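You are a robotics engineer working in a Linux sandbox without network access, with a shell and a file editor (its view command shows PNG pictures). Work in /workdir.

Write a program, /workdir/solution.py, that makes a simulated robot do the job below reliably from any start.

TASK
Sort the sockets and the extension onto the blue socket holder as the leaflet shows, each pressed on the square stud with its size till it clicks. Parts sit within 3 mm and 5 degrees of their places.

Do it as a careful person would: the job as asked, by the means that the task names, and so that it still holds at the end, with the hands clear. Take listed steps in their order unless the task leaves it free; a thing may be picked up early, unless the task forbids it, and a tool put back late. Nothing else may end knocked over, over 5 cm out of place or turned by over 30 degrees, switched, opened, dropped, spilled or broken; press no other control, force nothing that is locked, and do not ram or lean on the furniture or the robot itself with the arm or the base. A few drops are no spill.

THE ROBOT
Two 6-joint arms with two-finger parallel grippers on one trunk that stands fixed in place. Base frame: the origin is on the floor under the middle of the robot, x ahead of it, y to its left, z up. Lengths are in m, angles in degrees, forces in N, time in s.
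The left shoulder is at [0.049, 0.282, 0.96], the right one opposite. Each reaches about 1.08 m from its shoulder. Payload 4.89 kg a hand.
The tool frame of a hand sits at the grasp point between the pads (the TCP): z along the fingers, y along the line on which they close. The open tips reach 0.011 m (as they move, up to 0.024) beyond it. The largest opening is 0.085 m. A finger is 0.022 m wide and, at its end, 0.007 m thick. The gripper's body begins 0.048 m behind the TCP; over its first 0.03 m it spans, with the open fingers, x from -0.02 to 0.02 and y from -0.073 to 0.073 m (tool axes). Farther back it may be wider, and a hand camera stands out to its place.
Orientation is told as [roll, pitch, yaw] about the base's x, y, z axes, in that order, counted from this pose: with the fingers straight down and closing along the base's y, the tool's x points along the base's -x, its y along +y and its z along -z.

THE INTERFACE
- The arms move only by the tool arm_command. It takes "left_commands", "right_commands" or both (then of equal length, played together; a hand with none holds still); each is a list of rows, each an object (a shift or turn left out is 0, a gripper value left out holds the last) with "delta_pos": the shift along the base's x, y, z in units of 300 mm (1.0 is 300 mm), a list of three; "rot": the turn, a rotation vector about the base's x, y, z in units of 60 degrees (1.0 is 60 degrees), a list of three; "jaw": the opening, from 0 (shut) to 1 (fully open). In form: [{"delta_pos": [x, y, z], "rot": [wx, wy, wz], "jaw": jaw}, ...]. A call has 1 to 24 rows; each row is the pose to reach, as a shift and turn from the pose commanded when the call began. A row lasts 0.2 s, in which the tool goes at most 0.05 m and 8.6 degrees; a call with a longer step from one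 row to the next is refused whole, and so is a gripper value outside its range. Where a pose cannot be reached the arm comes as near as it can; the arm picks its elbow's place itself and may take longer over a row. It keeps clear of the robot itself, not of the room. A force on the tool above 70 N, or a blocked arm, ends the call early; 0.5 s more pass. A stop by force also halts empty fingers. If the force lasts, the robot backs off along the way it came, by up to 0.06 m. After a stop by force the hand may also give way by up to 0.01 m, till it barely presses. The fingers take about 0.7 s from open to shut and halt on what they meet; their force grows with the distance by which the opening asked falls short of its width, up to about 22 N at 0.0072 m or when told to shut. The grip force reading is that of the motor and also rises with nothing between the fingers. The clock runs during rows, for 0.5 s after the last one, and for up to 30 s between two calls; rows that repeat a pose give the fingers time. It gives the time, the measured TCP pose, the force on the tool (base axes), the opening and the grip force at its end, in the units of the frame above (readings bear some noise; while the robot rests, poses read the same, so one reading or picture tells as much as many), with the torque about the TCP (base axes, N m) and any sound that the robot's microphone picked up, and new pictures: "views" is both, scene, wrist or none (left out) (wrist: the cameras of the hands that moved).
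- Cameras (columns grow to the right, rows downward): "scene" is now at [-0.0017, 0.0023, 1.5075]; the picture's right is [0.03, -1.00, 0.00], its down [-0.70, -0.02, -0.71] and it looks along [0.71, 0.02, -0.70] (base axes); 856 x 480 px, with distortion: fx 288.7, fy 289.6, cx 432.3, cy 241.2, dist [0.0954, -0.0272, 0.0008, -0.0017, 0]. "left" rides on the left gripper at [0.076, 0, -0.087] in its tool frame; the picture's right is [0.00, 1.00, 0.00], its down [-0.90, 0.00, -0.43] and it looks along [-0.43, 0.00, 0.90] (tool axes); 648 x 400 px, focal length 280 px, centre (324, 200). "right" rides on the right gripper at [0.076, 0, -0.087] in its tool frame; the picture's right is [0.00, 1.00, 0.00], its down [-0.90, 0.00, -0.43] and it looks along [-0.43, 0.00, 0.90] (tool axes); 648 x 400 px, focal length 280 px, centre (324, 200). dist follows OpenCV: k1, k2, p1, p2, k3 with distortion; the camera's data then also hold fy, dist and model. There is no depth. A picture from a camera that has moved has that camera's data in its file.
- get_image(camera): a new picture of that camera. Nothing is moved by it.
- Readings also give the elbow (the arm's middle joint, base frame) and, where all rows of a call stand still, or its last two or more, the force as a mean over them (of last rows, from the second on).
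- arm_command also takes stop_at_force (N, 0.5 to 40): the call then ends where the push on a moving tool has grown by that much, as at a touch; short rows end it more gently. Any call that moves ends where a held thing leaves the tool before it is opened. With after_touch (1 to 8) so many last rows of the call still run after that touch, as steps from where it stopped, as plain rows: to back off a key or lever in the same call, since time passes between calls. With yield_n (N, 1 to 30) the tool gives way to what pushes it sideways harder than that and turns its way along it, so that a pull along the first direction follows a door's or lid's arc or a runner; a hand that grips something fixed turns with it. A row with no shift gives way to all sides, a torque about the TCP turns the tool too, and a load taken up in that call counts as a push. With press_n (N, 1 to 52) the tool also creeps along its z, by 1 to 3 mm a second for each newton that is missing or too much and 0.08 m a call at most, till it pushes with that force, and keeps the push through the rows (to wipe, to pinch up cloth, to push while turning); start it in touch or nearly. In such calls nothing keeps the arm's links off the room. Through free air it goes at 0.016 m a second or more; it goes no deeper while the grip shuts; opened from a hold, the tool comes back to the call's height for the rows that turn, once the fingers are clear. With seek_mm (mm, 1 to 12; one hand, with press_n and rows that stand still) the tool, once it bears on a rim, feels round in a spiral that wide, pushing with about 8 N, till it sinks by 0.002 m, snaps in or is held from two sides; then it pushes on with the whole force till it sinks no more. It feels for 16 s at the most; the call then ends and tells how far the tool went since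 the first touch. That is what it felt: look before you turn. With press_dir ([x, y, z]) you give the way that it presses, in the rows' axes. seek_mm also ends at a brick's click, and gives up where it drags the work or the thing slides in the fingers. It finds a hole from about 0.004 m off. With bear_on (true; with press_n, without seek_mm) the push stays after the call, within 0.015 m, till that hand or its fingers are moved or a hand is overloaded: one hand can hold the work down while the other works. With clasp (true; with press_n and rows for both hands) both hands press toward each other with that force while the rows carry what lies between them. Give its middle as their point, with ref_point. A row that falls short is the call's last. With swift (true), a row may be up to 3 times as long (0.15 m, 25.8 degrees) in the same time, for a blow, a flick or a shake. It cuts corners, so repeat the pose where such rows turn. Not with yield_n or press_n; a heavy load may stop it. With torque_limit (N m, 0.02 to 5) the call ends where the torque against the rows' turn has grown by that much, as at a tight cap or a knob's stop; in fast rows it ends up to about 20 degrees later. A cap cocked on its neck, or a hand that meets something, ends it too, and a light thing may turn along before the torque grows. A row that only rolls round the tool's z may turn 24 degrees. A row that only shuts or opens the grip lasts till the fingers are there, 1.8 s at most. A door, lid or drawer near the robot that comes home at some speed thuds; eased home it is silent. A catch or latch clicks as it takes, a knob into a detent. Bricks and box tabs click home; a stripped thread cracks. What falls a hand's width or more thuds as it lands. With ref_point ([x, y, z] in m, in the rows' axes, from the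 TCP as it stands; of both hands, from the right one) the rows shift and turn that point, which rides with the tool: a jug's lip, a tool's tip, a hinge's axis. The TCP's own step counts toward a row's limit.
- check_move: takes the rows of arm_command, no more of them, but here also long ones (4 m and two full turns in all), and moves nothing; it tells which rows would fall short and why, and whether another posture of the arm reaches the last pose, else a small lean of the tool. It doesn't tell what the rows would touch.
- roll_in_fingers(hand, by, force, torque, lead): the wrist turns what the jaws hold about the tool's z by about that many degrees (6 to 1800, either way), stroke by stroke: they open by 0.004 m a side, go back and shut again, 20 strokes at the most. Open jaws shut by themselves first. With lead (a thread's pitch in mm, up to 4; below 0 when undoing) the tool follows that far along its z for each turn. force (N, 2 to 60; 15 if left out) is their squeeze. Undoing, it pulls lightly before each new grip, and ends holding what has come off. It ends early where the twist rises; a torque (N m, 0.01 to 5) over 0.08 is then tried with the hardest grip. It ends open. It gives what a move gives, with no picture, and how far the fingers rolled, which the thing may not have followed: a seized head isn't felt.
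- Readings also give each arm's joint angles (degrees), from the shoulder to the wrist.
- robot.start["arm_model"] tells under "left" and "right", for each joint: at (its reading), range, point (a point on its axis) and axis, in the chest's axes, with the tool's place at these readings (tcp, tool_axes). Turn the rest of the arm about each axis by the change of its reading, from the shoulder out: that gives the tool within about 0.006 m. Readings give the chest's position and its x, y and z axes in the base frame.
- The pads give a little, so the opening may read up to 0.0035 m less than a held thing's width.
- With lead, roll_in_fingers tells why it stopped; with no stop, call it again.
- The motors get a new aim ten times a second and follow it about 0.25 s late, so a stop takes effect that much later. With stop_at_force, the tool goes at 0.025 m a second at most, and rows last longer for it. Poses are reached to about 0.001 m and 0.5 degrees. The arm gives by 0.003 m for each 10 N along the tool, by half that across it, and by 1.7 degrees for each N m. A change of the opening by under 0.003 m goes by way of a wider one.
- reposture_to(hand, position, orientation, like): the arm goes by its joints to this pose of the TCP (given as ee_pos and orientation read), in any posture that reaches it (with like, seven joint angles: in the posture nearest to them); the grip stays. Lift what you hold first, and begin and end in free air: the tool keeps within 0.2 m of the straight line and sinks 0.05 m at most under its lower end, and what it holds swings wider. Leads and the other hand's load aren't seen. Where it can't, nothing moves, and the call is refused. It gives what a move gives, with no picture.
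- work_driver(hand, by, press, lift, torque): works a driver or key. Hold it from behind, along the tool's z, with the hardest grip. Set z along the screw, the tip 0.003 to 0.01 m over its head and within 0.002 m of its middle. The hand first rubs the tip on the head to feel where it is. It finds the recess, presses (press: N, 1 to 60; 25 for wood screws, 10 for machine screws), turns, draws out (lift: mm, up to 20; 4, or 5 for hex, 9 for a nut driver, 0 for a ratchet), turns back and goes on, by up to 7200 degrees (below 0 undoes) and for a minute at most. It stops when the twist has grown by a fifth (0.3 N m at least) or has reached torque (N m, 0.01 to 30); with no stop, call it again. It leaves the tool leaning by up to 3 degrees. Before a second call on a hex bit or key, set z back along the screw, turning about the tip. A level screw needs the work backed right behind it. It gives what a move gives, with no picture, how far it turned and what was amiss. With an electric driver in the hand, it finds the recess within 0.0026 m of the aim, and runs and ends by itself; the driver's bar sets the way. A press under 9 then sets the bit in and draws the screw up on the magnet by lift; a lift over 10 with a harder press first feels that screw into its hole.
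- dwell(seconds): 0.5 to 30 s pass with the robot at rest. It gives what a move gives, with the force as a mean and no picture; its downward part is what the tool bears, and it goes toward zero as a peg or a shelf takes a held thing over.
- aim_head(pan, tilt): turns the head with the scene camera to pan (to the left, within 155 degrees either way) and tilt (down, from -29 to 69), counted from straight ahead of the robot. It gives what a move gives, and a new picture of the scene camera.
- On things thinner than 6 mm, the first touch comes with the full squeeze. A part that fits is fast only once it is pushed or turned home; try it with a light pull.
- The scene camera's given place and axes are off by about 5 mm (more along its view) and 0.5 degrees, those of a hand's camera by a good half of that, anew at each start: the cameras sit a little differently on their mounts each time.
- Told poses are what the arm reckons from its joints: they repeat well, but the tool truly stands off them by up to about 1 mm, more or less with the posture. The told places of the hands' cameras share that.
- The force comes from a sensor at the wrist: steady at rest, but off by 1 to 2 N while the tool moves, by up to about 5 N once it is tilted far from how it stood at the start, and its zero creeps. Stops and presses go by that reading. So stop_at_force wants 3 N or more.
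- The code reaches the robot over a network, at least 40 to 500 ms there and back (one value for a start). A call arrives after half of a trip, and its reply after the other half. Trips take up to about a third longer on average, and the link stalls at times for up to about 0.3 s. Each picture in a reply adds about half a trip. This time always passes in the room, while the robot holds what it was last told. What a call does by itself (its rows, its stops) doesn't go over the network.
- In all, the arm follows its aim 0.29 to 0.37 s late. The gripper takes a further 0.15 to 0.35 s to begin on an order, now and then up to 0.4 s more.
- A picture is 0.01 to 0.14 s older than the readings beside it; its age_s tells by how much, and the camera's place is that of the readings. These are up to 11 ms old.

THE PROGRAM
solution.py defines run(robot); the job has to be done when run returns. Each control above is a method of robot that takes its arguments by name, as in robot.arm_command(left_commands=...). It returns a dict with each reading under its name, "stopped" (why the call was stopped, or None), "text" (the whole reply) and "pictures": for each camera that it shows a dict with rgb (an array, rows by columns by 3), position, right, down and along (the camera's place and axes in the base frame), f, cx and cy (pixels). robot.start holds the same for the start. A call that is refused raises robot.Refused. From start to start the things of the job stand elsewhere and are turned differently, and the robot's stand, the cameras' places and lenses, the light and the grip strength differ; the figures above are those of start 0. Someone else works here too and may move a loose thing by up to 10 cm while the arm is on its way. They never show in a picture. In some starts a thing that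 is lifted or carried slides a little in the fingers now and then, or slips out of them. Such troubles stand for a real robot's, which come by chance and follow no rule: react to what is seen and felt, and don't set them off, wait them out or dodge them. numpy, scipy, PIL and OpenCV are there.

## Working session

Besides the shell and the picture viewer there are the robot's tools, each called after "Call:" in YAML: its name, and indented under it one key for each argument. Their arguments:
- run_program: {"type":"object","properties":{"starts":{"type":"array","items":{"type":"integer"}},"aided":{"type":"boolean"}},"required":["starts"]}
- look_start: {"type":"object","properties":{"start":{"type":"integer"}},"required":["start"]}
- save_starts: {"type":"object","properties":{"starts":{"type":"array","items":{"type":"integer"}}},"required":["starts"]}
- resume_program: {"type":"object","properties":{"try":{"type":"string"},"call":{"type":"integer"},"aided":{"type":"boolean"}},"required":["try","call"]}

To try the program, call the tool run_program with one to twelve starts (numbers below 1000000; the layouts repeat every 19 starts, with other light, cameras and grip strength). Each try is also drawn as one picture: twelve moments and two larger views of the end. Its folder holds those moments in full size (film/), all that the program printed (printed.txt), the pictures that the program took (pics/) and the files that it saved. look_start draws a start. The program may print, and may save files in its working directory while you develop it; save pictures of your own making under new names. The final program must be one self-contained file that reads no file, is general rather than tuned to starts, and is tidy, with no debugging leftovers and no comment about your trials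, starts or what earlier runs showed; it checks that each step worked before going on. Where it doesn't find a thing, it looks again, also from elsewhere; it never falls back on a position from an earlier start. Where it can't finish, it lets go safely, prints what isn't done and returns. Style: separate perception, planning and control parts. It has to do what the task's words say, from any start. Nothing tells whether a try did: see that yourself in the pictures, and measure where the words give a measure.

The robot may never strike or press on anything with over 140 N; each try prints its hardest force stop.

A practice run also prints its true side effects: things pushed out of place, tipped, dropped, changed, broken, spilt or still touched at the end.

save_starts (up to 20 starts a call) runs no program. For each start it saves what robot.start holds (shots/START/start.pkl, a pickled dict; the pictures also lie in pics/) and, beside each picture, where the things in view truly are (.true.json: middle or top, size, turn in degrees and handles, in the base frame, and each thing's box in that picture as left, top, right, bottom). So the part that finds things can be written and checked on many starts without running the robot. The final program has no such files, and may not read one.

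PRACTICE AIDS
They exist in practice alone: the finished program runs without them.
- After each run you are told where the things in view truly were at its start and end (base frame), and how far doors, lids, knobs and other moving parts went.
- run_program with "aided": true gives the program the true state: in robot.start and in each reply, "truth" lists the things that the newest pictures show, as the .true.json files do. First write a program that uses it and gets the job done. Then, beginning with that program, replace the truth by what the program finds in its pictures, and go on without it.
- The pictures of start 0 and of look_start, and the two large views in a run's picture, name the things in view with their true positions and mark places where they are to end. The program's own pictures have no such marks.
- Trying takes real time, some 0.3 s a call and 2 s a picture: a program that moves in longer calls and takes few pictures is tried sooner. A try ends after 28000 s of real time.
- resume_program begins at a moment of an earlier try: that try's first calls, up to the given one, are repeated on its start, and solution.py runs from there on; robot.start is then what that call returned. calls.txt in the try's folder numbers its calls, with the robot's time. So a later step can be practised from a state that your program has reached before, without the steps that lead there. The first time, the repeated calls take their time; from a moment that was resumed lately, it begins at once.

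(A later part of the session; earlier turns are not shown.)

```bash
cd /workdir && ls && wc -l src/*.py && cat src/10_things.py src/20_view.py
```

```text
base.py
build.sh
cal.pkl
calL4.npy
cols.pkl
dev.py
ds.py
fit0.py
hand.py
leaflets.pkl
lib.py
look4.py
mk.sh
mont.py
pics
prof.py
runs
shots
solution.py
src
start0
summ.py
t1.py
t2.py
t3.py
t4.py
t5.py
t6.py
t7.py
t8.py
t9.py
t_mech.py
tl.py
  190 src/10_things.py
  286 src/20_view.py
  181 src/30_parts.py
  241 src/40_plan.py
  122 src/50_arm.py
  317 src/60_job.py
 1337 total
"""Sort the sockets and the extension onto the blue socket holder, in the leaflet's order.

The file has five parts: what is known about the things, perception, planning, control
and the job itself. Lengths are in metres, angles in degrees, forces in newtons.
"""
from dataclasses import dataclass, field, replace
from functools import lru_cache

import cv2
import numpy as np
from scipy.ndimage import gaussian_filter1d
from scipy.optimize import least_squares
from scipy.spatial import Delaunay
from scipy.spatial.transform import Rotation

UP = np.array([0.0, 0.0, 1.0])
SIDES = ("left", "right")


# ======================================================================================
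# The things and the hand
# ======================================================================================

# Hues of the bands and labels, as angles round the bench's own colour; white has none.
HUES = {"red": -4, "orange": -36, "yellow": -82, "green": -151, "teal": 172, "blue": 116, "purple": 67, "pink": 36}


@dataclass(frozen=True)
class Kind:
    """One part of the set, with its stud's place on the holder."""
    name: str
    colour: str
    height: float
    radius: float
    top_radius: float
    shoulder: float      # height at which the radius steps down to top_radius
    flats: float         # width of the hexagon, or of the extension's square
    stud: tuple
    tips: tuple          # heights over the foot at which the fingertips may hold it

    @property
    def corners(self):
        return 4 if self.name == "extension" else 6

    def width_at(self, tip):
        return 2 * (self.radius if tip < self.shoulder else self.top_radius)


def socket(size, colour, place, deep=False):
    top_radius = 0.0021 + 0.000625 * size
    radius, flats = max(0.0115, top_radius), size / 1000 + 0.00016
    if deep:
        return Kind(f"deep socket {size}", colour, 0.077, radius, top_radius, 0.061, flats,
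                    (0.062 * place, 0.040), (0.034,))
    tips = (0.007, 0.013, 0.025) if top_radius < radius else (0.008, 0.015, 0.022)
    return Kind(f"socket {size}", colour, 0.038, radius, top_radius, 0.023, flats, (0.044 * place, -0.025), tips)


LEAFLET_ORDER = (
    socket(13, "yellow", -2, deep=True),
    socket(17, "blue", -1, deep=True),
    socket(19, "purple", 0, deep=True),
    socket(21, "teal", 1, deep=True),
    Kind("extension", "pink", 0.075, 0.0115, 0.0080, 0.030, 0.0113, (0.124, 0.040), (0.036,)),
    socket(10, "red", -3),
    socket(12, "orange", -2),
    socket(13, "yellow", -1),
    socket(14, "green", 0),
    socket(17, "blue", 1),
    socket(19, "purple", 2),
    socket(22, "white", 3),
)
BAND = (0.0027, 0.0169)          # the colour band's lower and upper edge over a part's foot
BAND_THICKNESS = 0.0004
EXTENSION_STEPS = ((0.0615, 0.0080), (0.0315, 0.0080), (0.0240, 0.0115))     # height, radius

HOLDER_SIZE = (0.320, 0.124)
PLATE_TOP = 0.0142               # heights over the bench
SEAT = 0.0162
STUD_TOP = 0.0267
STUD_TIP = 0.010                 # width of a stud's tapered end

LEAFLET_SIZE = (0.185, 0.420, 0.265)     # depth, width and height of a leaning leaflet
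BENCH_HEIGHTS = (0.68, 0.80)
WORK_AREA = ((0.35, 1.15), (-0.65, 0.65))

CAMERA_IN_TOOL = np.array([0.076, 0.0, -0.087])
CAMERA_AXES_IN_TOOL = np.array([[0.0, 1.0, 0.0], [-0.9026, 0.0, -0.4305], [-0.4305, 0.0, 0.9026]])
FULL_OPENING = 0.085
LEFT_SHOULDER = np.array([0.060, 0.420, 0.960])      # where the first two joints' axes meet
ARM_SPAN, WRIST_LINK, WRIST_OFFSET, HAND_LENGTH = 0.816, 0.100, 0.131, 0.242
FINGERS_DOWN = np.diag([-1.0, 1.0, -1.0])


def spin(angle):
    """The rotation about the vertical."""
    c, s = np.cos(np.radians(angle)), np.sin(np.radians(angle))
    return np.array([[c, -s, 0.0], [s, c, 0.0], [0.0, 0.0, 1.0]])


def wrap(angle, period=360.0):
    return (angle + period / 2) % period - period / 2


def unit(vectors):
    return vectors / np.linalg.norm(vectors, axis=-1, keepdims=True)


def spokes(angles):
    """Level unit vectors at these headings."""
    a = np.radians(angles)
    return np.stack([np.cos(a), np.sin(a), np.zeros_like(a)], -1)


def heading(vector):
    return np.degrees(np.arctan2(vector[..., 1], vector[..., 0]))


@dataclass
class Frame:
    """Where a thing is: the middle of its foot, its heading, and how it leans (a rotation vector)."""
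    foot: np.ndarray
    yaw: float = 0.0
    lean: np.ndarray = field(default_factory=lambda: np.zeros(3))

    @property
    def axes(self):
        return Rotation.from_rotvec(self.lean, degrees=True).as_matrix() @ spin(self.yaw)

    def points(self, local):
        return self.foot + np.asarray(local) @ self.axes.T

    def local(self, points):
        return (np.asarray(points) - self.foot) @ self.axes


@dataclass
class Pose:
    """A pose of the tool: it leans forward by tilt, about the line on which it closes."""
    at: np.ndarray
    yaw: float = 0.0
    tilt: float = 0.0

    @property
    def axes(self):
        c, s = np.cos(np.radians(self.tilt)), np.sin(np.radians(self.tilt))
        return spin(self.yaw) @ np.array([[c, 0.0, -s], [0.0, 1.0, 0.0], [s, 0.0, c]]) @ FINGERS_DOWN

    def shifted(self, shift):
        return replace(self, at=self.at + shift)

    def at_height(self, z):
        return self.shifted((z - self.at[2]) * UP)

    def toward(self, other, share):
        return Pose(self.at + share * (other.at - self.at), self.yaw + share * (other.yaw - self.yaw),
                    self.tilt + share * (other.tilt - self.tilt))


def tip_reach(opening):
    """How far the fingertips reach beyond the TCP."""
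    return np.sqrt(0.057 ** 2 - (opening / 2 - 0.0055) ** 2) - 0.0324


def hand_blocks(opening):
    """The hand as blocks in the tool frame, each an array of 2 x 2 x 2 corners."""
    def block(half_x, near, far, x=0.0):
        return np.array([[[(x + sx * half_x, y, end[2]) for y in end[:2]] for end in (near, far)]
                         for sx in (-1, 1)])

    s, tip = opening / 2, tip_reach(opening)
    elbow, elbow_z = 0.066 + 0.1 * opening, -0.062 - 0.28 * opening
    finger = [
        block(0.011, (s, s + 0.0075, tip), (s, s + 0.0075, tip - 0.038)),
        block(0.009, (s + 0.007, s + 0.013, tip - 0.006), (s + 0.007, s + 0.014, tip - 0.042)),
        block(0.014, (s + 0.002, s + 0.031, tip - 0.041), (s + 0.002, s + 0.036, tip - 0.054)),
        block(0.014, (s + 0.018, s + 0.033, tip - 0.046), (elbow - 0.016, elbow, elbow_z)),
        block(0.020, (s + 0.001, s + 0.015, tip - 0.040), (0.006, 0.020, -0.078)),
        block(0.011, (0.030, elbow, elbow_z + 0.008), (0.030, elbow, elbow_z - 0.010)),
    ]
    body = [
        block(0.016, (-0.024, 0.024, -0.047), (-0.042, 0.042, -0.075)),
        block(0.020, (-0.042, 0.042, -0.075), (-0.040, 0.040, -0.100)),
        block(0.039, (-0.039, 0.039, -0.100), (-0.039, 0.039, -0.200)),
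        block(0.012, (-0.021, 0.021, -0.081), (-0.021, 0.021, -0.117), x=-0.043),
        block(0.017, (-0.022, 0.022, -0.080), (-0.022, 0.022, -0.114), x=0.083),
    ]
    return finger + [b * (1, -1, 1) for b in finger] + body




# ======================================================================================
# Perception
# ======================================================================================

class View:
    """A picture with its camera. mount is the shift and turn by which the camera truly sits otherwise."""

    def __init__(self, picture, mount=np.zeros(6), opening=None):
        self.rgb = np.asarray(picture["rgb"], np.float32)
        self.light = (self.rgb / 255) ** 2.2
        u, _, vt = np.linalg.svd(np.array([picture[k] for k in ("right", "down", "along")], float))
        self.told_axes, self.told_position = u @ vt, np.array(picture["position"], float)
        self.focal = np.array([picture["f"], picture.get("fy") or picture["f"]])
        self.centre = np.array([picture["cx"], picture["cy"]])
        self.distortion = picture.get("dist")
        self.opening = opening
        self.remount(mount)

    def remount(self, mount):
        self.position = self.told_position + mount[:3] @ self.told_axes
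        self.axes = Rotation.from_rotvec(mount[3:]).as_matrix() @ self.told_axes

    def project(self, points):
        local = (points - self.position) @ self.axes.T
        flat = local[..., :2] / np.maximum(local[..., 2:], 0.005)
        if self.distortion is not None:
            k1, k2, p1, p2, k3 = self.distortion
            flat = np.clip(flat, -1.7, 1.7)
            x, y = flat[..., 0], flat[..., 1]
            r = np.minimum(x * x + y * y, 3.0)
            gain = 1 + r * (k1 + r * (k2 + r * k3))
            flat = np.stack([x * gain + 2 * p1 * x * y + p2 * (r + 2 * x * x),
                             y * gain + 2 * p2 * x * y + p1 * (r + 2 * y * y)], -1)
        return flat * self.focal + self.centre

    def on_plane(self, pixels, z):
        """Where the rays through these pixels of a hand camera meet a level plane."""
        flat = (pixels - self.centre) / self.focal
        rays = np.concatenate([flat, np.ones_like(flat[..., :1])], -1) @ self.axes
        return self.position + rays * ((z - self.position[2]) / np.minimum(rays[..., 2:], -1e-3))

    def clear(self, hidden=(), margin=3):
        """A mask of the pixels that neither the hand nor one of the hidden point sets covers."""
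        mask = np.ones(self.rgb.shape[:2], np.uint8)
        shapes = list(hidden)
        if self.opening is not None:
            tool_axes = self.told_axes.T @ CAMERA_AXES_IN_TOOL
            shapes += [self.told_position + (block.reshape(-1, 3) - CAMERA_IN_TOOL) @ tool_axes.T
                       for block in hand_blocks(self.opening)[:-3]]
        for points in shapes:
            if ((points - self.position) @ self.axes[2]).max() > 0.02:
                outline = np.clip(self.project(points), -3000, 3000).round().astype(np.int32)
                cv2.fillConvexPoly(mask, cv2.convexHull(outline), 0)
        kernel = np.ones((2 * margin + 1,) * 2, np.uint8)
        return cv2.erode(mask, kernel, borderValue=0).astype(np.float32)


def sample(image, pixels, quality=cv2.INTER_LINEAR):
    """An image's values at these pixel places; zero beyond its border."""
    shape = pixels.shape[:-1]
    count = int(np.prod(shape))
    grid = np.full((-(-count // 1024) * 1024, 2), -9.0, np.float32)
    grid[:count] = pixels.reshape(-1, 2) - 0.5
    values = cv2.remap(image, grid.reshape(-1, 1024, 2), None, quality)
    return values.reshape((len(grid),) + image.shape[2:])[:count].reshape(shape + image.shape[2:])


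def level_grid(xs, ys, z):
    x, y = np.meshgrid(xs, ys, indexing="ij")
    return np.stack([x, y, np.full_like(x, z)], -1)


class Tints:
    """A view's colours, measured against the bench's so that the light's cast drops out."""

    def __init__(self, view, bench):
        self.view, self.clear = view, view.clear()
        (x0, x1), (y0, y1) = WORK_AREA
        grid = level_grid(np.arange(x0 + 0.1, x1 - 0.15, 0.005), np.arange(y0 + 0.2, y1 - 0.2, 0.005), bench)
        pixels = view.project(grid).reshape(-1, 2)
        colours = sample(view.rgb, pixels[sample(self.clear, pixels) > 0.99])
        if len(colours) < 20:
            colours = view.rgb.reshape(-1, 3)
        woodiness = colours[:, 0] - colours[:, 2] + 0.15 * colours[:, 1]
        wood = np.median(colours[woodiness >= np.percentile(woodiness, 65)], 0)
        relative = cv2.GaussianBlur(view.rgb, (0, 0), 0.7) / np.maximum(wood, 1)
        logs = np.log(relative + 0.05)
        self.brightness = relative.max(2)
        self.chroma = logs[..., [0, 2]] - logs[..., [1]]
        self.hue = heading(self.chroma)
        self.vivid = np.clip((np.linalg.norm(self.chroma, axis=2) - 0.12) / 0.2, 0, 1)

    def likeness(self, colour):
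        """How much each pixel has this colour, from 0 to 1."""
        if colour not in HUES:
            return 1 - self.vivid
        return self.vivid * np.clip(2 - np.abs(wrap(self.hue - HUES[colour])) / 13, 0, 1)


def edge_directions(view, points, along, outward):
    """The directions along and across modelled edges in the picture."""
    pixels = view.project(points)
    tangents = unit(view.project(points + 1e-4 * along) - pixels + 1e-12)
    normals = tangents[:, ::-1] * (1, -1)
    inward = ((view.project(points + 1e-4 * outward) - pixels) * normals).sum(1) < 0
    return tangents, np.where(inward[:, None], -normals, normals)


def find_edges(view, points, along, outward, reach, first=False):
    """Search across modelled edges for the real ones.

    Gives the pixels found, the edges' normals in the picture and each edge's strength. Where first
    is set, the first clear edge from outside counts, elsewhere the strongest.
    """
    pixels = view.project(points)
    tangents, normals = edge_directions(view, points, along, outward)
    steps = np.arange(-reach, reach + 0.01, 0.25)
    lines = pixels[:, None] + steps[:, None] * normals[:, None]
    light = np.mean([sample(view.light, lines + side * tangents[:, None], cv2.INTER_CUBIC) for side in (-1, 0, 1)], 0)
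    slope = np.linalg.norm(gaussian_filter1d(light, 2, axis=1, order=1, mode="nearest"), axis=2)
    peaks = np.zeros(slope.shape, bool)
    peaks[:, 1:-1] = (slope[:, 1:-1] >= slope[:, :-2]) & (slope[:, 1:-1] > slope[:, 2:])
    strength = 460 * peaks * slope / (np.abs(light).max(2) + 0.002) ** 0.55
    distinct = strength > 0.35 * strength.max(1, keepdims=True)
    best = np.where(first, len(steps) - 1 - distinct[:, ::-1].argmax(1), strength.argmax(1))
    best, rows = np.clip(best, 1, len(steps) - 2), np.arange(len(points))
    before, top, after = (slope[rows, best + d] for d in (-1, 0, 1))
    offset = steps[best] + np.clip(0.125 * (before - after) / np.minimum(before - 2 * top + after, -1e-12), -0.2, 0.2)
    return pixels + offset[:, None] * normals, normals, strength[rows, best]


# ---- the holder and the leaflets ------------------------------------------------------

def label_of(kind):
    """The middle and the size of a stud's label, in the holder's frame."""
    u, v = kind.stud
    return ((u, 0.016), (0.042, 0.012)) if v > 0 else ((u, -0.052), (0.024, 0.015))


def rectangle_edges(middle, size, z, spacing):
    """Points on a level rectangle's sides, with the outward direction at each."""
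    points, outward = [], []
    for axis in (0, 1):
        count = max(3, round(size[1 - axis] / spacing))
        for sign in (-1, 1):
            for share in np.linspace(-0.38, 0.38, count):
                point, out = [*middle, z], [0.0, 0.0, 0.0]
                point[axis] += sign * size[axis] / 2
                point[1 - axis] += share * size[1 - axis]
                out[axis] = sign
                points.append(point)
                outward.append(out)
    return np.array(points), np.array(outward)


def holder_edges():
    labels = [rectangle_edges(*label_of(kind), PLATE_TOP, 0.005) for kind in LEAFLET_ORDER]
    rim = rectangle_edges((0, 0), HOLDER_SIZE, PLATE_TOP - 0.0025, 0.010)
    points, outward = (np.concatenate(rows) for rows in zip(*labels, rim))
    return points, outward, np.arange(len(points)) < len(points) - len(rim[0])


def cylinder(foot, radius, low, high, axis=UP):
    ring = radius * spokes(np.arange(0, 360, 30))
    return np.concatenate([foot + low * axis + ring, foot + high * axis + ring])


def label_likeness(tints, clear, holder):
    """How well the labels' colours go with a holder that lies like this, from -1 to 1."""
    kinds = [kind for kind in LEAFLET_ORDER if kind.colour in HUES]
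    spots = np.array([(du, dv, 0) for du in (-0.35, 0, 0.35) for dv in (-0.25, 0.25)])
    points = np.array([(*middle, PLATE_TOP) + spots * (*size, 0) for middle, size in map(label_of, kinds)])
    pixels = tints.view.project(holder.points(points))
    weight = sample(clear, pixels).mean(1)[:, None] ** 2 + 1e-6
    seen, known = sample(tints.chroma, pixels).mean(1), spokes([HUES[kind.colour] for kind in kinds])[:, :2]
    seen, known = (c - (weight * c).sum(0) / weight.sum() for c in (seen, known))
    return (weight * seen * known).sum() / np.sqrt((weight * seen ** 2).sum() * (weight * known ** 2).sum() + 1e-9)


def find_holder(view, heights, hidden=()):
    """Search a picture for the holder, on benches of these heights; None if it isn't there."""
    cell, half = 0.004, 48
    tints, clear = Tints(view, np.mean(heights)), view.clear(hidden)
    plate = np.clip((tints.chroma[..., 1] - tints.chroma[..., 0] - 0.45) / 0.25, -1, 1) * clear
    xs, ys = (np.arange(low - 0.15, high + 0.15, cell) for low, high in WORK_AREA)
    offsets = level_grid(*[np.arange(-half, half + 1) * cell] * 2, 0.0)
    yaws = np.arange(0, 180, 3.0)
    templates = []
    for yaw in yaws:
        beyond = (np.abs((offsets @ spin(yaw))[..., :2]) - np.array(HOLDER_SIZE) / 2).max(-1)
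        templates.append((np.clip(-beyond / cell, -1, 1) * (beyond < 0.02)).astype(np.float32))
    best_score, best = 0.0, None
    for z in heights:
        above = sample(plate, view.project(level_grid(xs, ys, z + PLATE_TOP / 2)))
        for yaw, template in zip(yaws, templates):
            scores = cv2.matchTemplate(above, template, cv2.TM_CCORR) / np.abs(template).sum()
            i, j = np.unravel_index(scores.argmax(), scores.shape)
            if scores[i, j] > best_score:
                best_score, best = scores[i, j], Frame(np.array([xs[i + half], ys[j + half], z]), yaw)
    if best_score < 0.2:
        return None
    ways = [best, Frame(best.foot, best.yaw - 180)]
    likeness = [label_likeness(tints, clear, way) for way in ways]
    find_holder.info=(round(float(best_score),2),np.round(likeness,2))
    return ways[np.argmax(likeness)] if max(likeness) > 0.4 else None


def settle(gaps, state, start, spread, scale):
    """The state that closes most of the gaps (pixels) and stays within about spread of start."""
    def misses(shares):
        return np.r_[np.arcsinh(gaps(start + shares * spread) / scale) * scale, 0.3 * shares]

    return start + least_squares(misses, (state - start) / spread, diff_step=1e-4, xtol=1e-4, ftol=1e-5).x * spread


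def fit_holder(views, guess, hidden=(), reaches=(8, 5, 3, 2), calibrate=False):
    """Fit the holder to the edges in these views, and with calibrate the camera's mount too.

    Gives the holder and the mount; the holder is None where the edges don't bear the fit out.
    """
    points, outward, on_label = holder_edges()
    spread = [0.02, 0.02, 0.02 if calibrate else 0.001, 5.0]
    if calibrate:
        spread += [0.004] * 3 + [0.005] * 3 + [0.0002] * 3 * len(views)
    start = np.r_[guess.foot, guess.yaw, np.zeros(len(spread) - 4)]

    def placed(state):
        for view, play in zip(views, state[10:].reshape(-1, 3)):
            view.remount(state[4:10] + np.r_[play, 0, 0, 0])
        return Frame(state[:3], state[3])

    def gaps(state):
        world = placed(state).points(points)
        return np.concatenate([((view.project(world[used]) - pixels) * normals).sum(1)
                               for view, (used, pixels, normals) in zip(views, found)])

    state = start
    for reach in reaches:
        holder, found, expected = placed(state), [], 0
        world, out = holder.points(points), outward @ spin(holder.yaw).T
        studs = [cylinder(holder.points([*kind.stud, 0]), 0.008, PLATE_TOP, STUD_TOP) for kind in LEAFLET_ORDER]
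        for view in views:
            shown = sample(view.clear([*hidden, *studs], margin=2), view.project(world)) > 0.99
            shown &= on_label | (((view.position - world) * out).sum(1) < -0.02)
            shown &= np.linalg.norm(world - view.position, axis=1) < 0.4
            pixels, normals, strength = find_edges(view, world, np.cross(out, UP), out, reach, on_label)
            used = shown & (strength > 4)
            found.append((used, pixels[used], normals[used]))
            expected += shown.sum()
        state = settle(gaps, state, start, np.array(spread), max(0.2, reach / 5 - 0.2))
    agreed = (np.abs(gaps(state)) < 0.7).sum()
    fit_holder.info = (int(agreed), int(expected), round(float(np.median(np.abs(gaps(state)))),2), round(float(np.abs(np.r_[0,state[10:]]).max()*1e3),2))
    return (placed(state) if agreed >= max(30, 0.6 * expected) else None), state[4:10]

def leaflet_face(across, up):
    """Points of a leaflet's face, by shares of its width and height, from the middle of its front edge."""
    across, up = np.broadcast_arrays(across, up)
    return np.stack([up, across, up], -1) * LEAFLET_SIZE


def find_leaflets(view, bench):
    """The leaflets that lean on the bench: pale faces with a front edge on the wood."""
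    tints = Tints(view, bench)
    paleness = np.clip((tints.chroma[..., 1] - tints.chroma[..., 0] - 0.04) / 0.14, 0, 1)
    paper = cv2.GaussianBlur(paleness * np.clip(tints.brightness / 0.35 - 1, 0, 1), (0, 0), 1.0)
    across, up = np.linspace(-0.47, 0.47, 16), np.linspace(0.03, 0.97, 12)
    inside = np.concatenate([leaflet_face(across, 0.025), leaflet_face(across, 0.975),
                             leaflet_face(-0.485, up), leaflet_face(0.485, up)])
    outside = np.concatenate([leaflet_face(across, -0.025), leaflet_face(across, 1.025),
                              leaflet_face(-0.515, up), leaflet_face(0.515, up)])
    feet = level_grid(np.arange(0.6, 1.3, 0.005), np.arange(-1.0, 1.0, 0.005), bench).reshape(-1, 3)
    feet = feet[sample(paper, view.project(feet + leaflet_face(0.0, 0.03))) > 0.3]
    yaws = np.arange(-30, 31, 2.0)
    if not len(feet):
        return []
    scores = np.array([sum(sign * sample(paper, view.project(feet[:, None] + points @ spin(yaw).T)).mean(1)
                           for sign, points in ((1, inside), (-1, outside))) for yaw in yaws])
    leaflets = []
    while scores.max() > 0.33 and len(leaflets) < 2:
        turn, place = np.unravel_index(scores.argmax(), scores.shape)
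        leaflets.append(Frame(feet[place], yaws[turn]))
        leaflets[-1].score = scores.max()
        scores[:, np.linalg.norm(feet - feet[place], axis=1) < 0.35] = 0
    return leaflets
```

```bash
cd /workdir && cat src/30_parts.py src/40_plan.py
```

```text
# ---- the parts ------------------------------------------------------------------------

GOOD_FIT = 0.6       # share of a part's edges that a fit has to meet


def sighting(tints, likeness, kind, feet):
    """How much a view shows this kind of part at each of these feet, and how well it sees there."""
    view = tints.view
    toward = view.position - feet
    facing = heading(toward)[:, None]
    distance = np.linalg.norm(toward, axis=1)
    slant = np.hypot(toward[:, 0], toward[:, 1]) / distance

    def ring(image, radius, heights, angles):
        points = feet[:, None, None] + radius * spokes(facing + angles)[:, None] + np.array(heights)[:, None, None] * UP
        return sample(image, view.project(points)).reshape(len(feet), -1)

    front, all_round = np.linspace(-70, 70, 7), np.arange(0, 360, 45)
    band = ring(likeness, kind.radius, (0.006, 0.010, 0.014), front).mean(1)
    if kind.colour in HUES:
        beside = np.hstack([ring(likeness, kind.radius + 0.005, (0.003,), front * 1.3),
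                            ring(likeness, kind.radius, (0.024,), front[1:-1])])
        score = np.clip((band - 0.8 * beside.mean(1)) / 0.7, 0, None)
    else:
        score = np.clip(2 * band - 1, 0, 1) * np.clip(ring(tints.brightness, kind.radius, (0.010,), front).mean(1) / 0.4, 0, 1)
    if kind.corners == 6:
        hollow = np.median(ring(tints.brightness, 0.32 * kind.flats, (kind.height,), all_round), 1)
        rim = np.maximum(*(ring(tints.brightness, kind.top_radius + d, (kind.height,), all_round) for d in (-0.002, 0.003)))
        contrast = np.log((np.percentile(rim, 20, axis=1) + 0.1) / (hollow + 0.1))
        score *= (0.25 if kind.colour in HUES else 0) + 0.75 * np.tanh(np.maximum(contrast, 0) / 0.6)
    shown = np.hstack([ring(tints.clear, kind.radius, (0.003, kind.height), front[::3])]).min(1)
    return score, shown * np.clip((0.50 - distance) / 0.2, 0, 1) * np.clip((slant - 0.12) / 0.2, 0, 1)


def part_scores(looks, kind, feet):
    """The views' joint evidence for this kind of part at each of these feet, and its weight."""
    total, weight = np.zeros(len(feet)), np.zeros(len(feet))
    for tints in looks if len(feet) else ():
        score, seen = sighting(tints, tints.likeness(kind.colour), kind, feet)
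        total += score * seen
        weight += seen
    return total / (weight + 0.25), weight


def likely_feet(looks, kind, grid):
    """The feet of the grid at which some view shows the band's colour, or for a white band a dark top."""
    total, weight = np.zeros(len(grid)), np.zeros(len(grid))
    for tints in looks:
        toward = tints.view.position - grid
        near = np.flatnonzero(np.linalg.norm(toward, axis=1) < 0.5)
        if kind.colour in HUES:
            image = cv2.blur(tints.likeness(kind.colour), (5, 3))
            pixels = tints.view.project(grid[near] + 0.8 * kind.radius * unit(toward[near] * (1, 1, 0)) + 0.01 * UP)
        else:
            dark = np.clip(2 - tints.brightness / 0.25, 0, 1)
            image = np.maximum(cv2.blur(dark, (5, 5)) - cv2.blur(dark, (61, 61)), 0)
            pixels = tints.view.project(grid[near] + kind.height * UP)
        seen = sample(tints.clear, pixels) if len(near) else 0
        total[near] += seen * sample(image, pixels) if len(near) else 0
        weight[near] += seen
    return grid[total > 0.3 * weight + 0.01]


def find_part(looks, kind, grid):
    """The best few places for this kind of part on the grid of feet: (score, foot), the best first."""
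    feet = likely_feet(looks, kind, grid)
    scores, _ = part_scores(looks, kind, feet)
    places = []
    while len(places) < 3 and len(feet) and scores.max() > 0.15:
        foot = feet[scores.argmax()]
        close = foot + level_grid(*[np.arange(-3, 4) * 0.001] * 2, 0.0).reshape(-1, 3)
        fine, _ = part_scores(looks, kind, close)
        places.append((fine.max(), close[fine.argmax()]))
        scores[np.linalg.norm(feet - foot, axis=1) < 0.02] = 0
    return sorted(places, key=lambda place: -place[0])


def part_edges(kind, facing):
    """A part's edges in its own frame, seen from this heading.

    Gives points, the directions along and out of the edge at each, and how far each can be trusted.
    """
    rows, top = [], kind.height * UP
    half_side = kind.flats / 2 * np.tan(np.pi / kind.corners)
    for angle in (np.arange(kind.corners) + (0.5 if kind.corners == 6 else 0)) * 360 / kind.corners:
        out, along = spokes(angle), spokes(angle + 90)
        rows += [(top + kind.flats / 2 * out + share * half_side * along, along, out, 1.0)
                 for share in (-0.6, -0.2, 0.2, 0.6)]
    if kind.corners == 6:
        rows += [(top + kind.top_radius * spokes(angle), spokes(angle + 90), spokes(angle), 1.0)
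                 for angle in facing + np.arange(0, 360, 12)]
    arcs = [(z, kind.radius + BAND_THICKNESS, 0.35) for z in BAND]
    arcs += [(z, radius, 0.6) for z, radius in EXTENSION_STEPS if kind.corners == 4]
    for z, radius, trust in arcs:
        rows += [(radius * spokes(angle) + z * UP, spokes(angle + 90), UP, trust)
                 for angle in facing + np.linspace(-65, 65, 9)]
    return [np.array(column) for column in zip(*rows)]


def edges_seen(view, kind, part):
    return part_edges(kind, heading(part.local(view.position)))


def match_outline(view, kind, guess, span):
    """The shift within span and the turn at which a part's edges lie best on the picture's."""
    shade = np.log(cv2.GaussianBlur(view.rgb, (0, 0), 0.7) + 20)
    shifts = level_grid(*[np.arange(-span, span + 1e-6, 0.0005)] * 2, 0.0).reshape(-1, 1, 3)
    best_score, best = -1.0, guess
    for turn in np.arange(0, 360 / kind.corners, 5.0):
        part = replace(guess, yaw=guess.yaw + turn)
        points, along, outward, _ = edges_seen(view, kind, part)
        world = part.points(points)
        _, normals = edge_directions(view, world, along @ part.axes.T, outward @ part.axes.T)
        pixels = view.project(world + shifts)
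        steps = np.linalg.norm(sample(shade, pixels + normals) - sample(shade, pixels - normals), axis=2)
        scores = np.sqrt(np.minimum(steps, 0.8)).mean(1)
        if scores.max() > best_score:
            best_score, best = scores.max(), replace(part, foot=part.foot + shifts[scores.argmax(), 0])
    return best


def fit_part(views, kind, guess, spread, reaches=(2.5, 2, 1.5)):
    """Fit a part to the edges in these views; gives it and the share of its edges that were met.

    spread tells how far its foot (three values), its heading and its lean (two) may be from the guess.
    """
    def placed(state):
        return Frame(state[:3], state[3], np.r_[state[4:], 0.0])

    def gaps(state):
        part = placed(state)
        return np.concatenate([weight * ((view.project(part.points(points)) - pixels) * normals).sum(1)
                               for view, (points, pixels, normals, weight) in zip(views, found)])

    state = start = np.r_[guess.foot, guess.yaw, guess.lean[:2]]
    for reach in reaches:
        part, found = placed(state), []
        for view in views:
            points, along, outward, trust = edges_seen(view, kind, part)
            pixels, normals, strength = find_edges(view, part.points(points), along @ part.axes.T,
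                                                   outward @ part.axes.T, reach)
            found.append((points, pixels, normals, trust * np.clip(strength / 5 - 0.2, 0, 1)))
        state = settle(gaps, state, start, np.array(spread), 0.2)
    weights = np.concatenate([weight for *_, weight in found])
    return placed(state), np.mean((np.abs(gaps(state)) < 0.5 * weights) & (weights > 0.15))


def measure_standing(view, kind, guess, span=0.006):
    """The exact place and heading of a part that stands within span of the guess; None if it isn't there."""
    part, share = fit_part([view], kind, match_outline(view, kind, guess, span), (0.003, 0.003, 0.002, 10, 0.01, 0.01))
    measure_standing.info = share
    return part if share >= GOOD_FIT else None


def measure_held(view, kind, expected, closing):
    """Where a held part is, which may have slid down or swung about the closing line; None if unclear."""
    best_share, best = 0.0, None
    spread = (0.003, 0.003, 0.003, 10, 4, 4)
    for slide, swing in [(0, 0)] + [(s, w) for s in (0, 0.005, 0.010, 0.016) for w in (0, -8, 8, -18, 18)]:
        guess = replace(expected, lean=expected.lean + swing * closing)
        guess.foot = expected.points(kind.height * UP) - guess.axes @ (kind.height * UP) - slide * UP
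        if best is not None:
            guess = match_outline(view, kind, guess, 0.006)
        part, share = fit_part([view], kind, guess, spread)
        if best is None or share > best_share:
            best_share, best = share, part
        if best_share >= GOOD_FIT + 0.15:
            break
    measure_held.info = best_share
    return best if best_share >= GOOD_FIT - 0.1 else None


def band_shows(tints, kind, part):
    """Whether the band of a part that stands here has this kind's colour rather than another."""
    facing = heading(tints.view.position - part.foot) + np.linspace(-60, 60, 13)
    points = part.foot + kind.radius * spokes(facing)[:, None] + np.array([0.006, 0.010, 0.014])[:, None] * UP
    pixels = tints.view.project(points)
    shares = {colour: sample(tints.likeness(colour), pixels).mean() for colour in HUES}
    return max(shares.values()) < 0.3 or max(shares, key=shares.get) == kind.colour


# ======================================================================================
# Planning
# ======================================================================================

LOOK_HEIGHT, CARRY_HEIGHT = 0.135, 0.185     # of the TCP over the bench
TILTS = (0, 10, 20, 30, 38)
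YAWS = np.arange(-125, 126, 5.0)
PICK_PLAY, RELEASE_PLAY = 0.012, 0.005       # by how much the fingers open wider than the part


@dataclass
class Bench:
    """What is known to stand on the bench."""
    holder: Frame
    leaflets: list
    loose: dict = field(default_factory=dict)
    seated: list = field(default_factory=list)
    known_wood: list = field(default_factory=list)

    @property
    def height(self):
        return self.holder.foot[2]

    def seat(self, kind):
        return Frame(self.holder.points([*kind.stud, SEAT]), self.holder.yaw)

    def standing(self, without=None):
        parts = {**self.loose, **{kind: self.seat(kind) for kind in self.seated}}
        return {kind: part for kind, part in parts.items() if kind != without}

    def outlines(self, without=None):
        return [cylinder(part.foot, kind.radius, 0, kind.height, part.axes[:, 2])
                for kind, part in self.standing(without).items()]

    def off_holder(self, points):
        return (np.abs(self.holder.local(points)[..., :2]) - np.array(HOLDER_SIZE) / 2).max(-1)

    def room(self, points, without=None):
        """How far each cloud of points (the last but one axis) stays from everything."""
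        above = points[..., 2] - self.height
        gaps = np.minimum(above, np.maximum(self.off_holder(points), above - PLATE_TOP))
        posts = [(part.foot, kind.radius, kind.height) for kind, part in self.standing(without).items()]
        posts += [(self.seat(kind).foot, 0.009, STUD_TOP - SEAT) for kind in LEAFLET_ORDER if kind != without]
        low, high = points.reshape(-1, 3).min(0), points.reshape(-1, 3).max(0)
        for foot, radius, height in posts:
            if np.all(foot[:2] > low[:2] - 0.04) and np.all(foot[:2] < high[:2] + 0.04):
                beside = np.hypot(points[..., 0] - foot[0], points[..., 1] - foot[1]) - radius
                gaps = np.minimum(gaps, np.maximum(beside, points[..., 2] - foot[2] - height))
        depth, width, height = LEAFLET_SIZE
        for leaflet in self.leaflets:
            local = leaflet.local(points)
            before = (local[..., 2] * depth - local[..., 0] * height) / np.hypot(depth, height)
            outside = np.maximum(np.maximum(before, np.abs(local[..., 1]) - width / 2), local[..., 2] - height)
            gaps = np.minimum(gaps, outside - 0.010)
        return gaps.min(-1)


@lru_cache(maxsize=None)
def hand_cloud(opening):
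    """Points on the edges and faces of the hand's blocks, in the tool frame."""
    clouds = []
    for block in hand_blocks(opening):
        sizes = [np.linalg.norm(np.diff(block, axis=axis), axis=-1).max() for axis in range(3)]
        shares = [np.linspace(0, 1, 1 + int(np.ceil(size / limit))) for size, limit in zip(sizes, (0.006, 0.02, 0.008))]
        weights = [np.stack([1 - share, share], 1) for share in shares]
        filled = np.einsum("ai,bj,ck,ijkd->abcd", *weights, block)
        skin = np.ones(filled.shape[:3], bool)
        skin[1:-1, 1:-1, 1:-1] = False
        clouds.append(filled[skin])
    return np.concatenate(clouds)


def hand_points(poses, opening):
    cloud = hand_cloud(round(opening, 3))
    return np.array([pose.at + cloud @ pose.axes.T for pose in poses])


def reach_to_spare(side, pose):
    """By how much the arm is short of its full stretch in this pose."""
    sign = 1 if side == "left" else -1
    along = pose.axes[:, 2]
    wrist = pose.at - HAND_LENGTH * along - LEFT_SHOULDER * (1, sign, 1)
    azimuth = heading(wrist) + sign * np.degrees(np.arcsin(min(WRIST_OFFSET / np.hypot(*wrist[:2]), 1)))
    if abs(pose.yaw - azimuth) > 150:
        return -1.0
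    joint = wrist - WRIST_LINK * unit(np.cross(along, spokes(azimuth + 90)))
    return ARM_SPAN - np.hypot(joint @ spokes(azimuth), joint[2])


@dataclass
class Grip:
    """How a hand holds a part: its foot in the tool frame, and the tool's tilt and yaw less the part's
    heading while the part is upright."""
    kind: Kind
    width: float
    foot: np.ndarray
    tilt: float
    twist: float = 0.0

    @classmethod
    def planned(cls, kind, tip, tilt):
        width, axes = kind.width_at(tip), Pose(np.zeros(3), 0, tilt).axes
        return cls(kind, width, (0, 0, tip_reach(width) - 0.010) - (tip + 0.010) * UP @ axes, tilt)

    def pose(self, foot, yaw):
        """The tool's pose at this yaw that has the part upright on this foot."""
        pose = Pose(np.zeros(3), yaw, self.tilt)
        return pose.shifted(foot - pose.axes @ self.foot)


@dataclass
class Plan:
    """Which hand takes a part and how, and where it goes: onto its stud, or first to a spot on the bench."""
    cost: float
    side: str
    grip: Grip
    yaw: float
    spot: np.ndarray = None
    spot_yaw: float = 0.0


def pose_costs(bench, grip, foot, play, on_bench):
    """For each hand, how unwelcome each of YAWS is for holding a part on this foot; infinite if impossible."""
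    poses = [grip.pose(foot, yaw) for yaw in YAWS]
    spare = {side: np.array([min(reach_to_spare(side, pose), reach_to_spare(side, pose.at_height(bench.height + CARRY_HEIGHT)))
                             for pose in poses]) for side in SIDES}
    room, within = np.zeros(len(YAWS)), np.maximum(*spare.values()) > 0.010
    if within.any():
        points = hand_points([pose for pose, reached in zip(poses, within) if reached], grip.width + play)
        room[within] = bench.room(points, grip.kind)
        if on_bench:
            # Beyond the fingers' own ring the hand stays high, for low things that are not on the map.
            afar = np.hypot(points[..., 0] - foot[0], points[..., 1] - foot[1]) - 0.045
            room[within] = np.minimum(room[within], np.maximum(-afar, points[..., 2] - bench.height - 0.040).min(1))
    costs = np.where(room > 0.001, (np.maximum(0.006 - room, 0) / 0.0016) ** 2, np.inf) + (YAWS / 110) ** 2
    return {side: costs + np.where(spare[side] > 0.010, 3 * np.exp(-spare[side] / 0.04), np.inf) for side in SIDES}


def trial_yaws(costs, aligned, corners):
    """The tool's yaws at which to try a part on its stud, and their cost.

    At the yaw aligned the part's corners lie along the holder. A hexagon hides which of three headings,
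    30 degrees apart, the square hole below it has; each has four yaws that suit it.
    """
    yaws, total = [], []
    for hole in (0, 30, 60) if corners == 6 else (0,):
        options = wrap(aligned + hole + 90 * np.arange(4))
        prices = np.interp(options, YAWS, np.minimum(costs, 1e4), left=1e4, right=1e4)
        yaws.append(options[prices.argmin()])
        total.append(prices.min())
    return sorted(yaws), (np.mean(total) + max(total)) / 2


def grips(kind):
    for tilt in TILTS:
        for rank, tip in enumerate(kind.tips):
            yield Grip.planned(kind, tip, tilt), tilt / 8 + 1.2 * rank


def seating_costs(bench, grip):
    return pose_costs(bench, grip, bench.seat(grip.kind).foot, RELEASE_PLAY, False)


def plan_direct(bench, kind, part, sides, seatings):
    """The best way to take a part and put it on its stud in one grip; None if there is none."""
    best = Plan(100.0, None, None, 0.0)
    for index, (grip, price) in enumerate(grips(kind)):
        if price >= best.cost:
            continue
        if index not in seatings:
            seatings[index] = seating_costs(bench, grip)
        picking = pose_costs(bench, grip, part.foot, PICK_PLAY, True)
        for side in sides:
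            for yaw, cost in zip(YAWS, price + picking[side]):
                if cost < best.cost:
                    cost += trial_yaws(seatings[index][side], yaw + bench.holder.yaw - part.yaw, kind.corners)[1]
                    if cost < best.cost:
                        best = Plan(cost, side, grip, yaw)
    return best if best.side else None


def free_spots(bench, kind):
    """Places on bare bench near the holder, between things that were seen standing on it."""
    grid = level_grid(*[np.arange(low, high, 0.04) for low, high in WORK_AREA], bench.height).reshape(-1, 3)
    corners = bench.holder.points(rectangle_edges((0, 0), np.add(HOLDER_SIZE, 0.1), 0, 0.2)[0])
    hull = Delaunay(np.array([*bench.known_wood, *corners])[:, :2])
    grid = grid[(hull.find_simplex(grid[:, :2]) >= 0) & (np.abs(bench.off_holder(grid) - 0.085) < 0.045)]
    room = bench.room(grid[:, None] + 0.03 * UP + 0.03 * spokes(np.arange(0, 360, 30)), kind)
    return grid[room > 0.015]


def plan_detour(bench, kind, part, sides, seatings):
    """The best way to bring a part to a spot from which it can be seated; None if there is none."""
    spots = free_spots(bench, kind)
    stretch = [max(np.linalg.norm(spot - LEFT_SHOULDER * (1, sign, 1)) for sign in (1, -1)) for spot in spots]
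    onward = [(spot, plan_direct(bench, kind, Frame(spot), SIDES, seatings)) for spot in spots[np.argsort(stretch)[:6]]]
    best = Plan(100.0, None, None, 0.0)
    for grip, price in grips(kind):
        picking = pose_costs(bench, grip, part.foot, PICK_PLAY, True) if price < best.cost else {}
        for side in picking.keys() & set(sides):
            for spot, rest in onward:
                cost = picking[side].min() + 0.5 * price + (rest.cost + 3 if rest else np.inf)
                if cost < best.cost:
                    placing = pose_costs(bench, grip, spot, PICK_PLAY, True)[side]
                    if cost + placing.min() < best.cost:
                        best = Plan(cost + placing.min(), side, grip, YAWS[picking[side].argmin()],
                                    spot, YAWS[placing.argmin()])
    return best if best.side else None


def plan_part(bench, kind, sides=SIDES):
    seatings, part = {}, bench.loose[kind]
    plans = [plan_direct(bench, kind, part, sides, seatings)]
    if plans[0] is None or plans[0].cost > 6:
        plans.append(plan_detour(bench, kind, part, sides, seatings))
    return min(filter(None, plans), key=lambda plan: plan.cost, default=None)


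def within_reach(bench, side, pose):
    """This pose, drawn back toward the shoulder till the arm reaches it and the open hand has room."""
    back = unit((LEFT_SHOULDER * (1, 1 if side == "left" else -1, 1) - pose.at) * (1, 1, 0))
    for _ in range(50):
        if reach_to_spare(side, pose) > 0.02 and bench.room(hand_points([pose], FULL_OPENING))[0] > 0.012:
            break
        pose = pose.shifted(0.01 * back)
    return pose


def route(bench, side, start, goal, opening):
    """Poses that lead from start to goal over everything on the bench and round the leaflets."""
    z = max(bench.height + CARRY_HEIGHT, min(start.at[2], goal.at[2]))
    ends = [pose.at_height(max(z, pose.at[2])) for pose in (start, goal)]
    for back in (0, 0.05, 0.10, 0.16, 0.24):
        path = [ends[0], *(end.shifted((-back, 0, 0)) for end in ends if back), ends[1]]
        poses = [a.toward(b, share) for a, b in zip(path, path[1:]) for share in np.linspace(0, 1, 12)]
        room, spare = bench.room(hand_points(poses, opening)), [reach_to_spare(side, pose) for pose in poses]
        if room.min() > min(0.02, room[0], room[-1]) - 0.003 and min(spare) > min(0.01, spare[0], spare[-1]) - 0.002:
            break
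    return [*path, goal]
```

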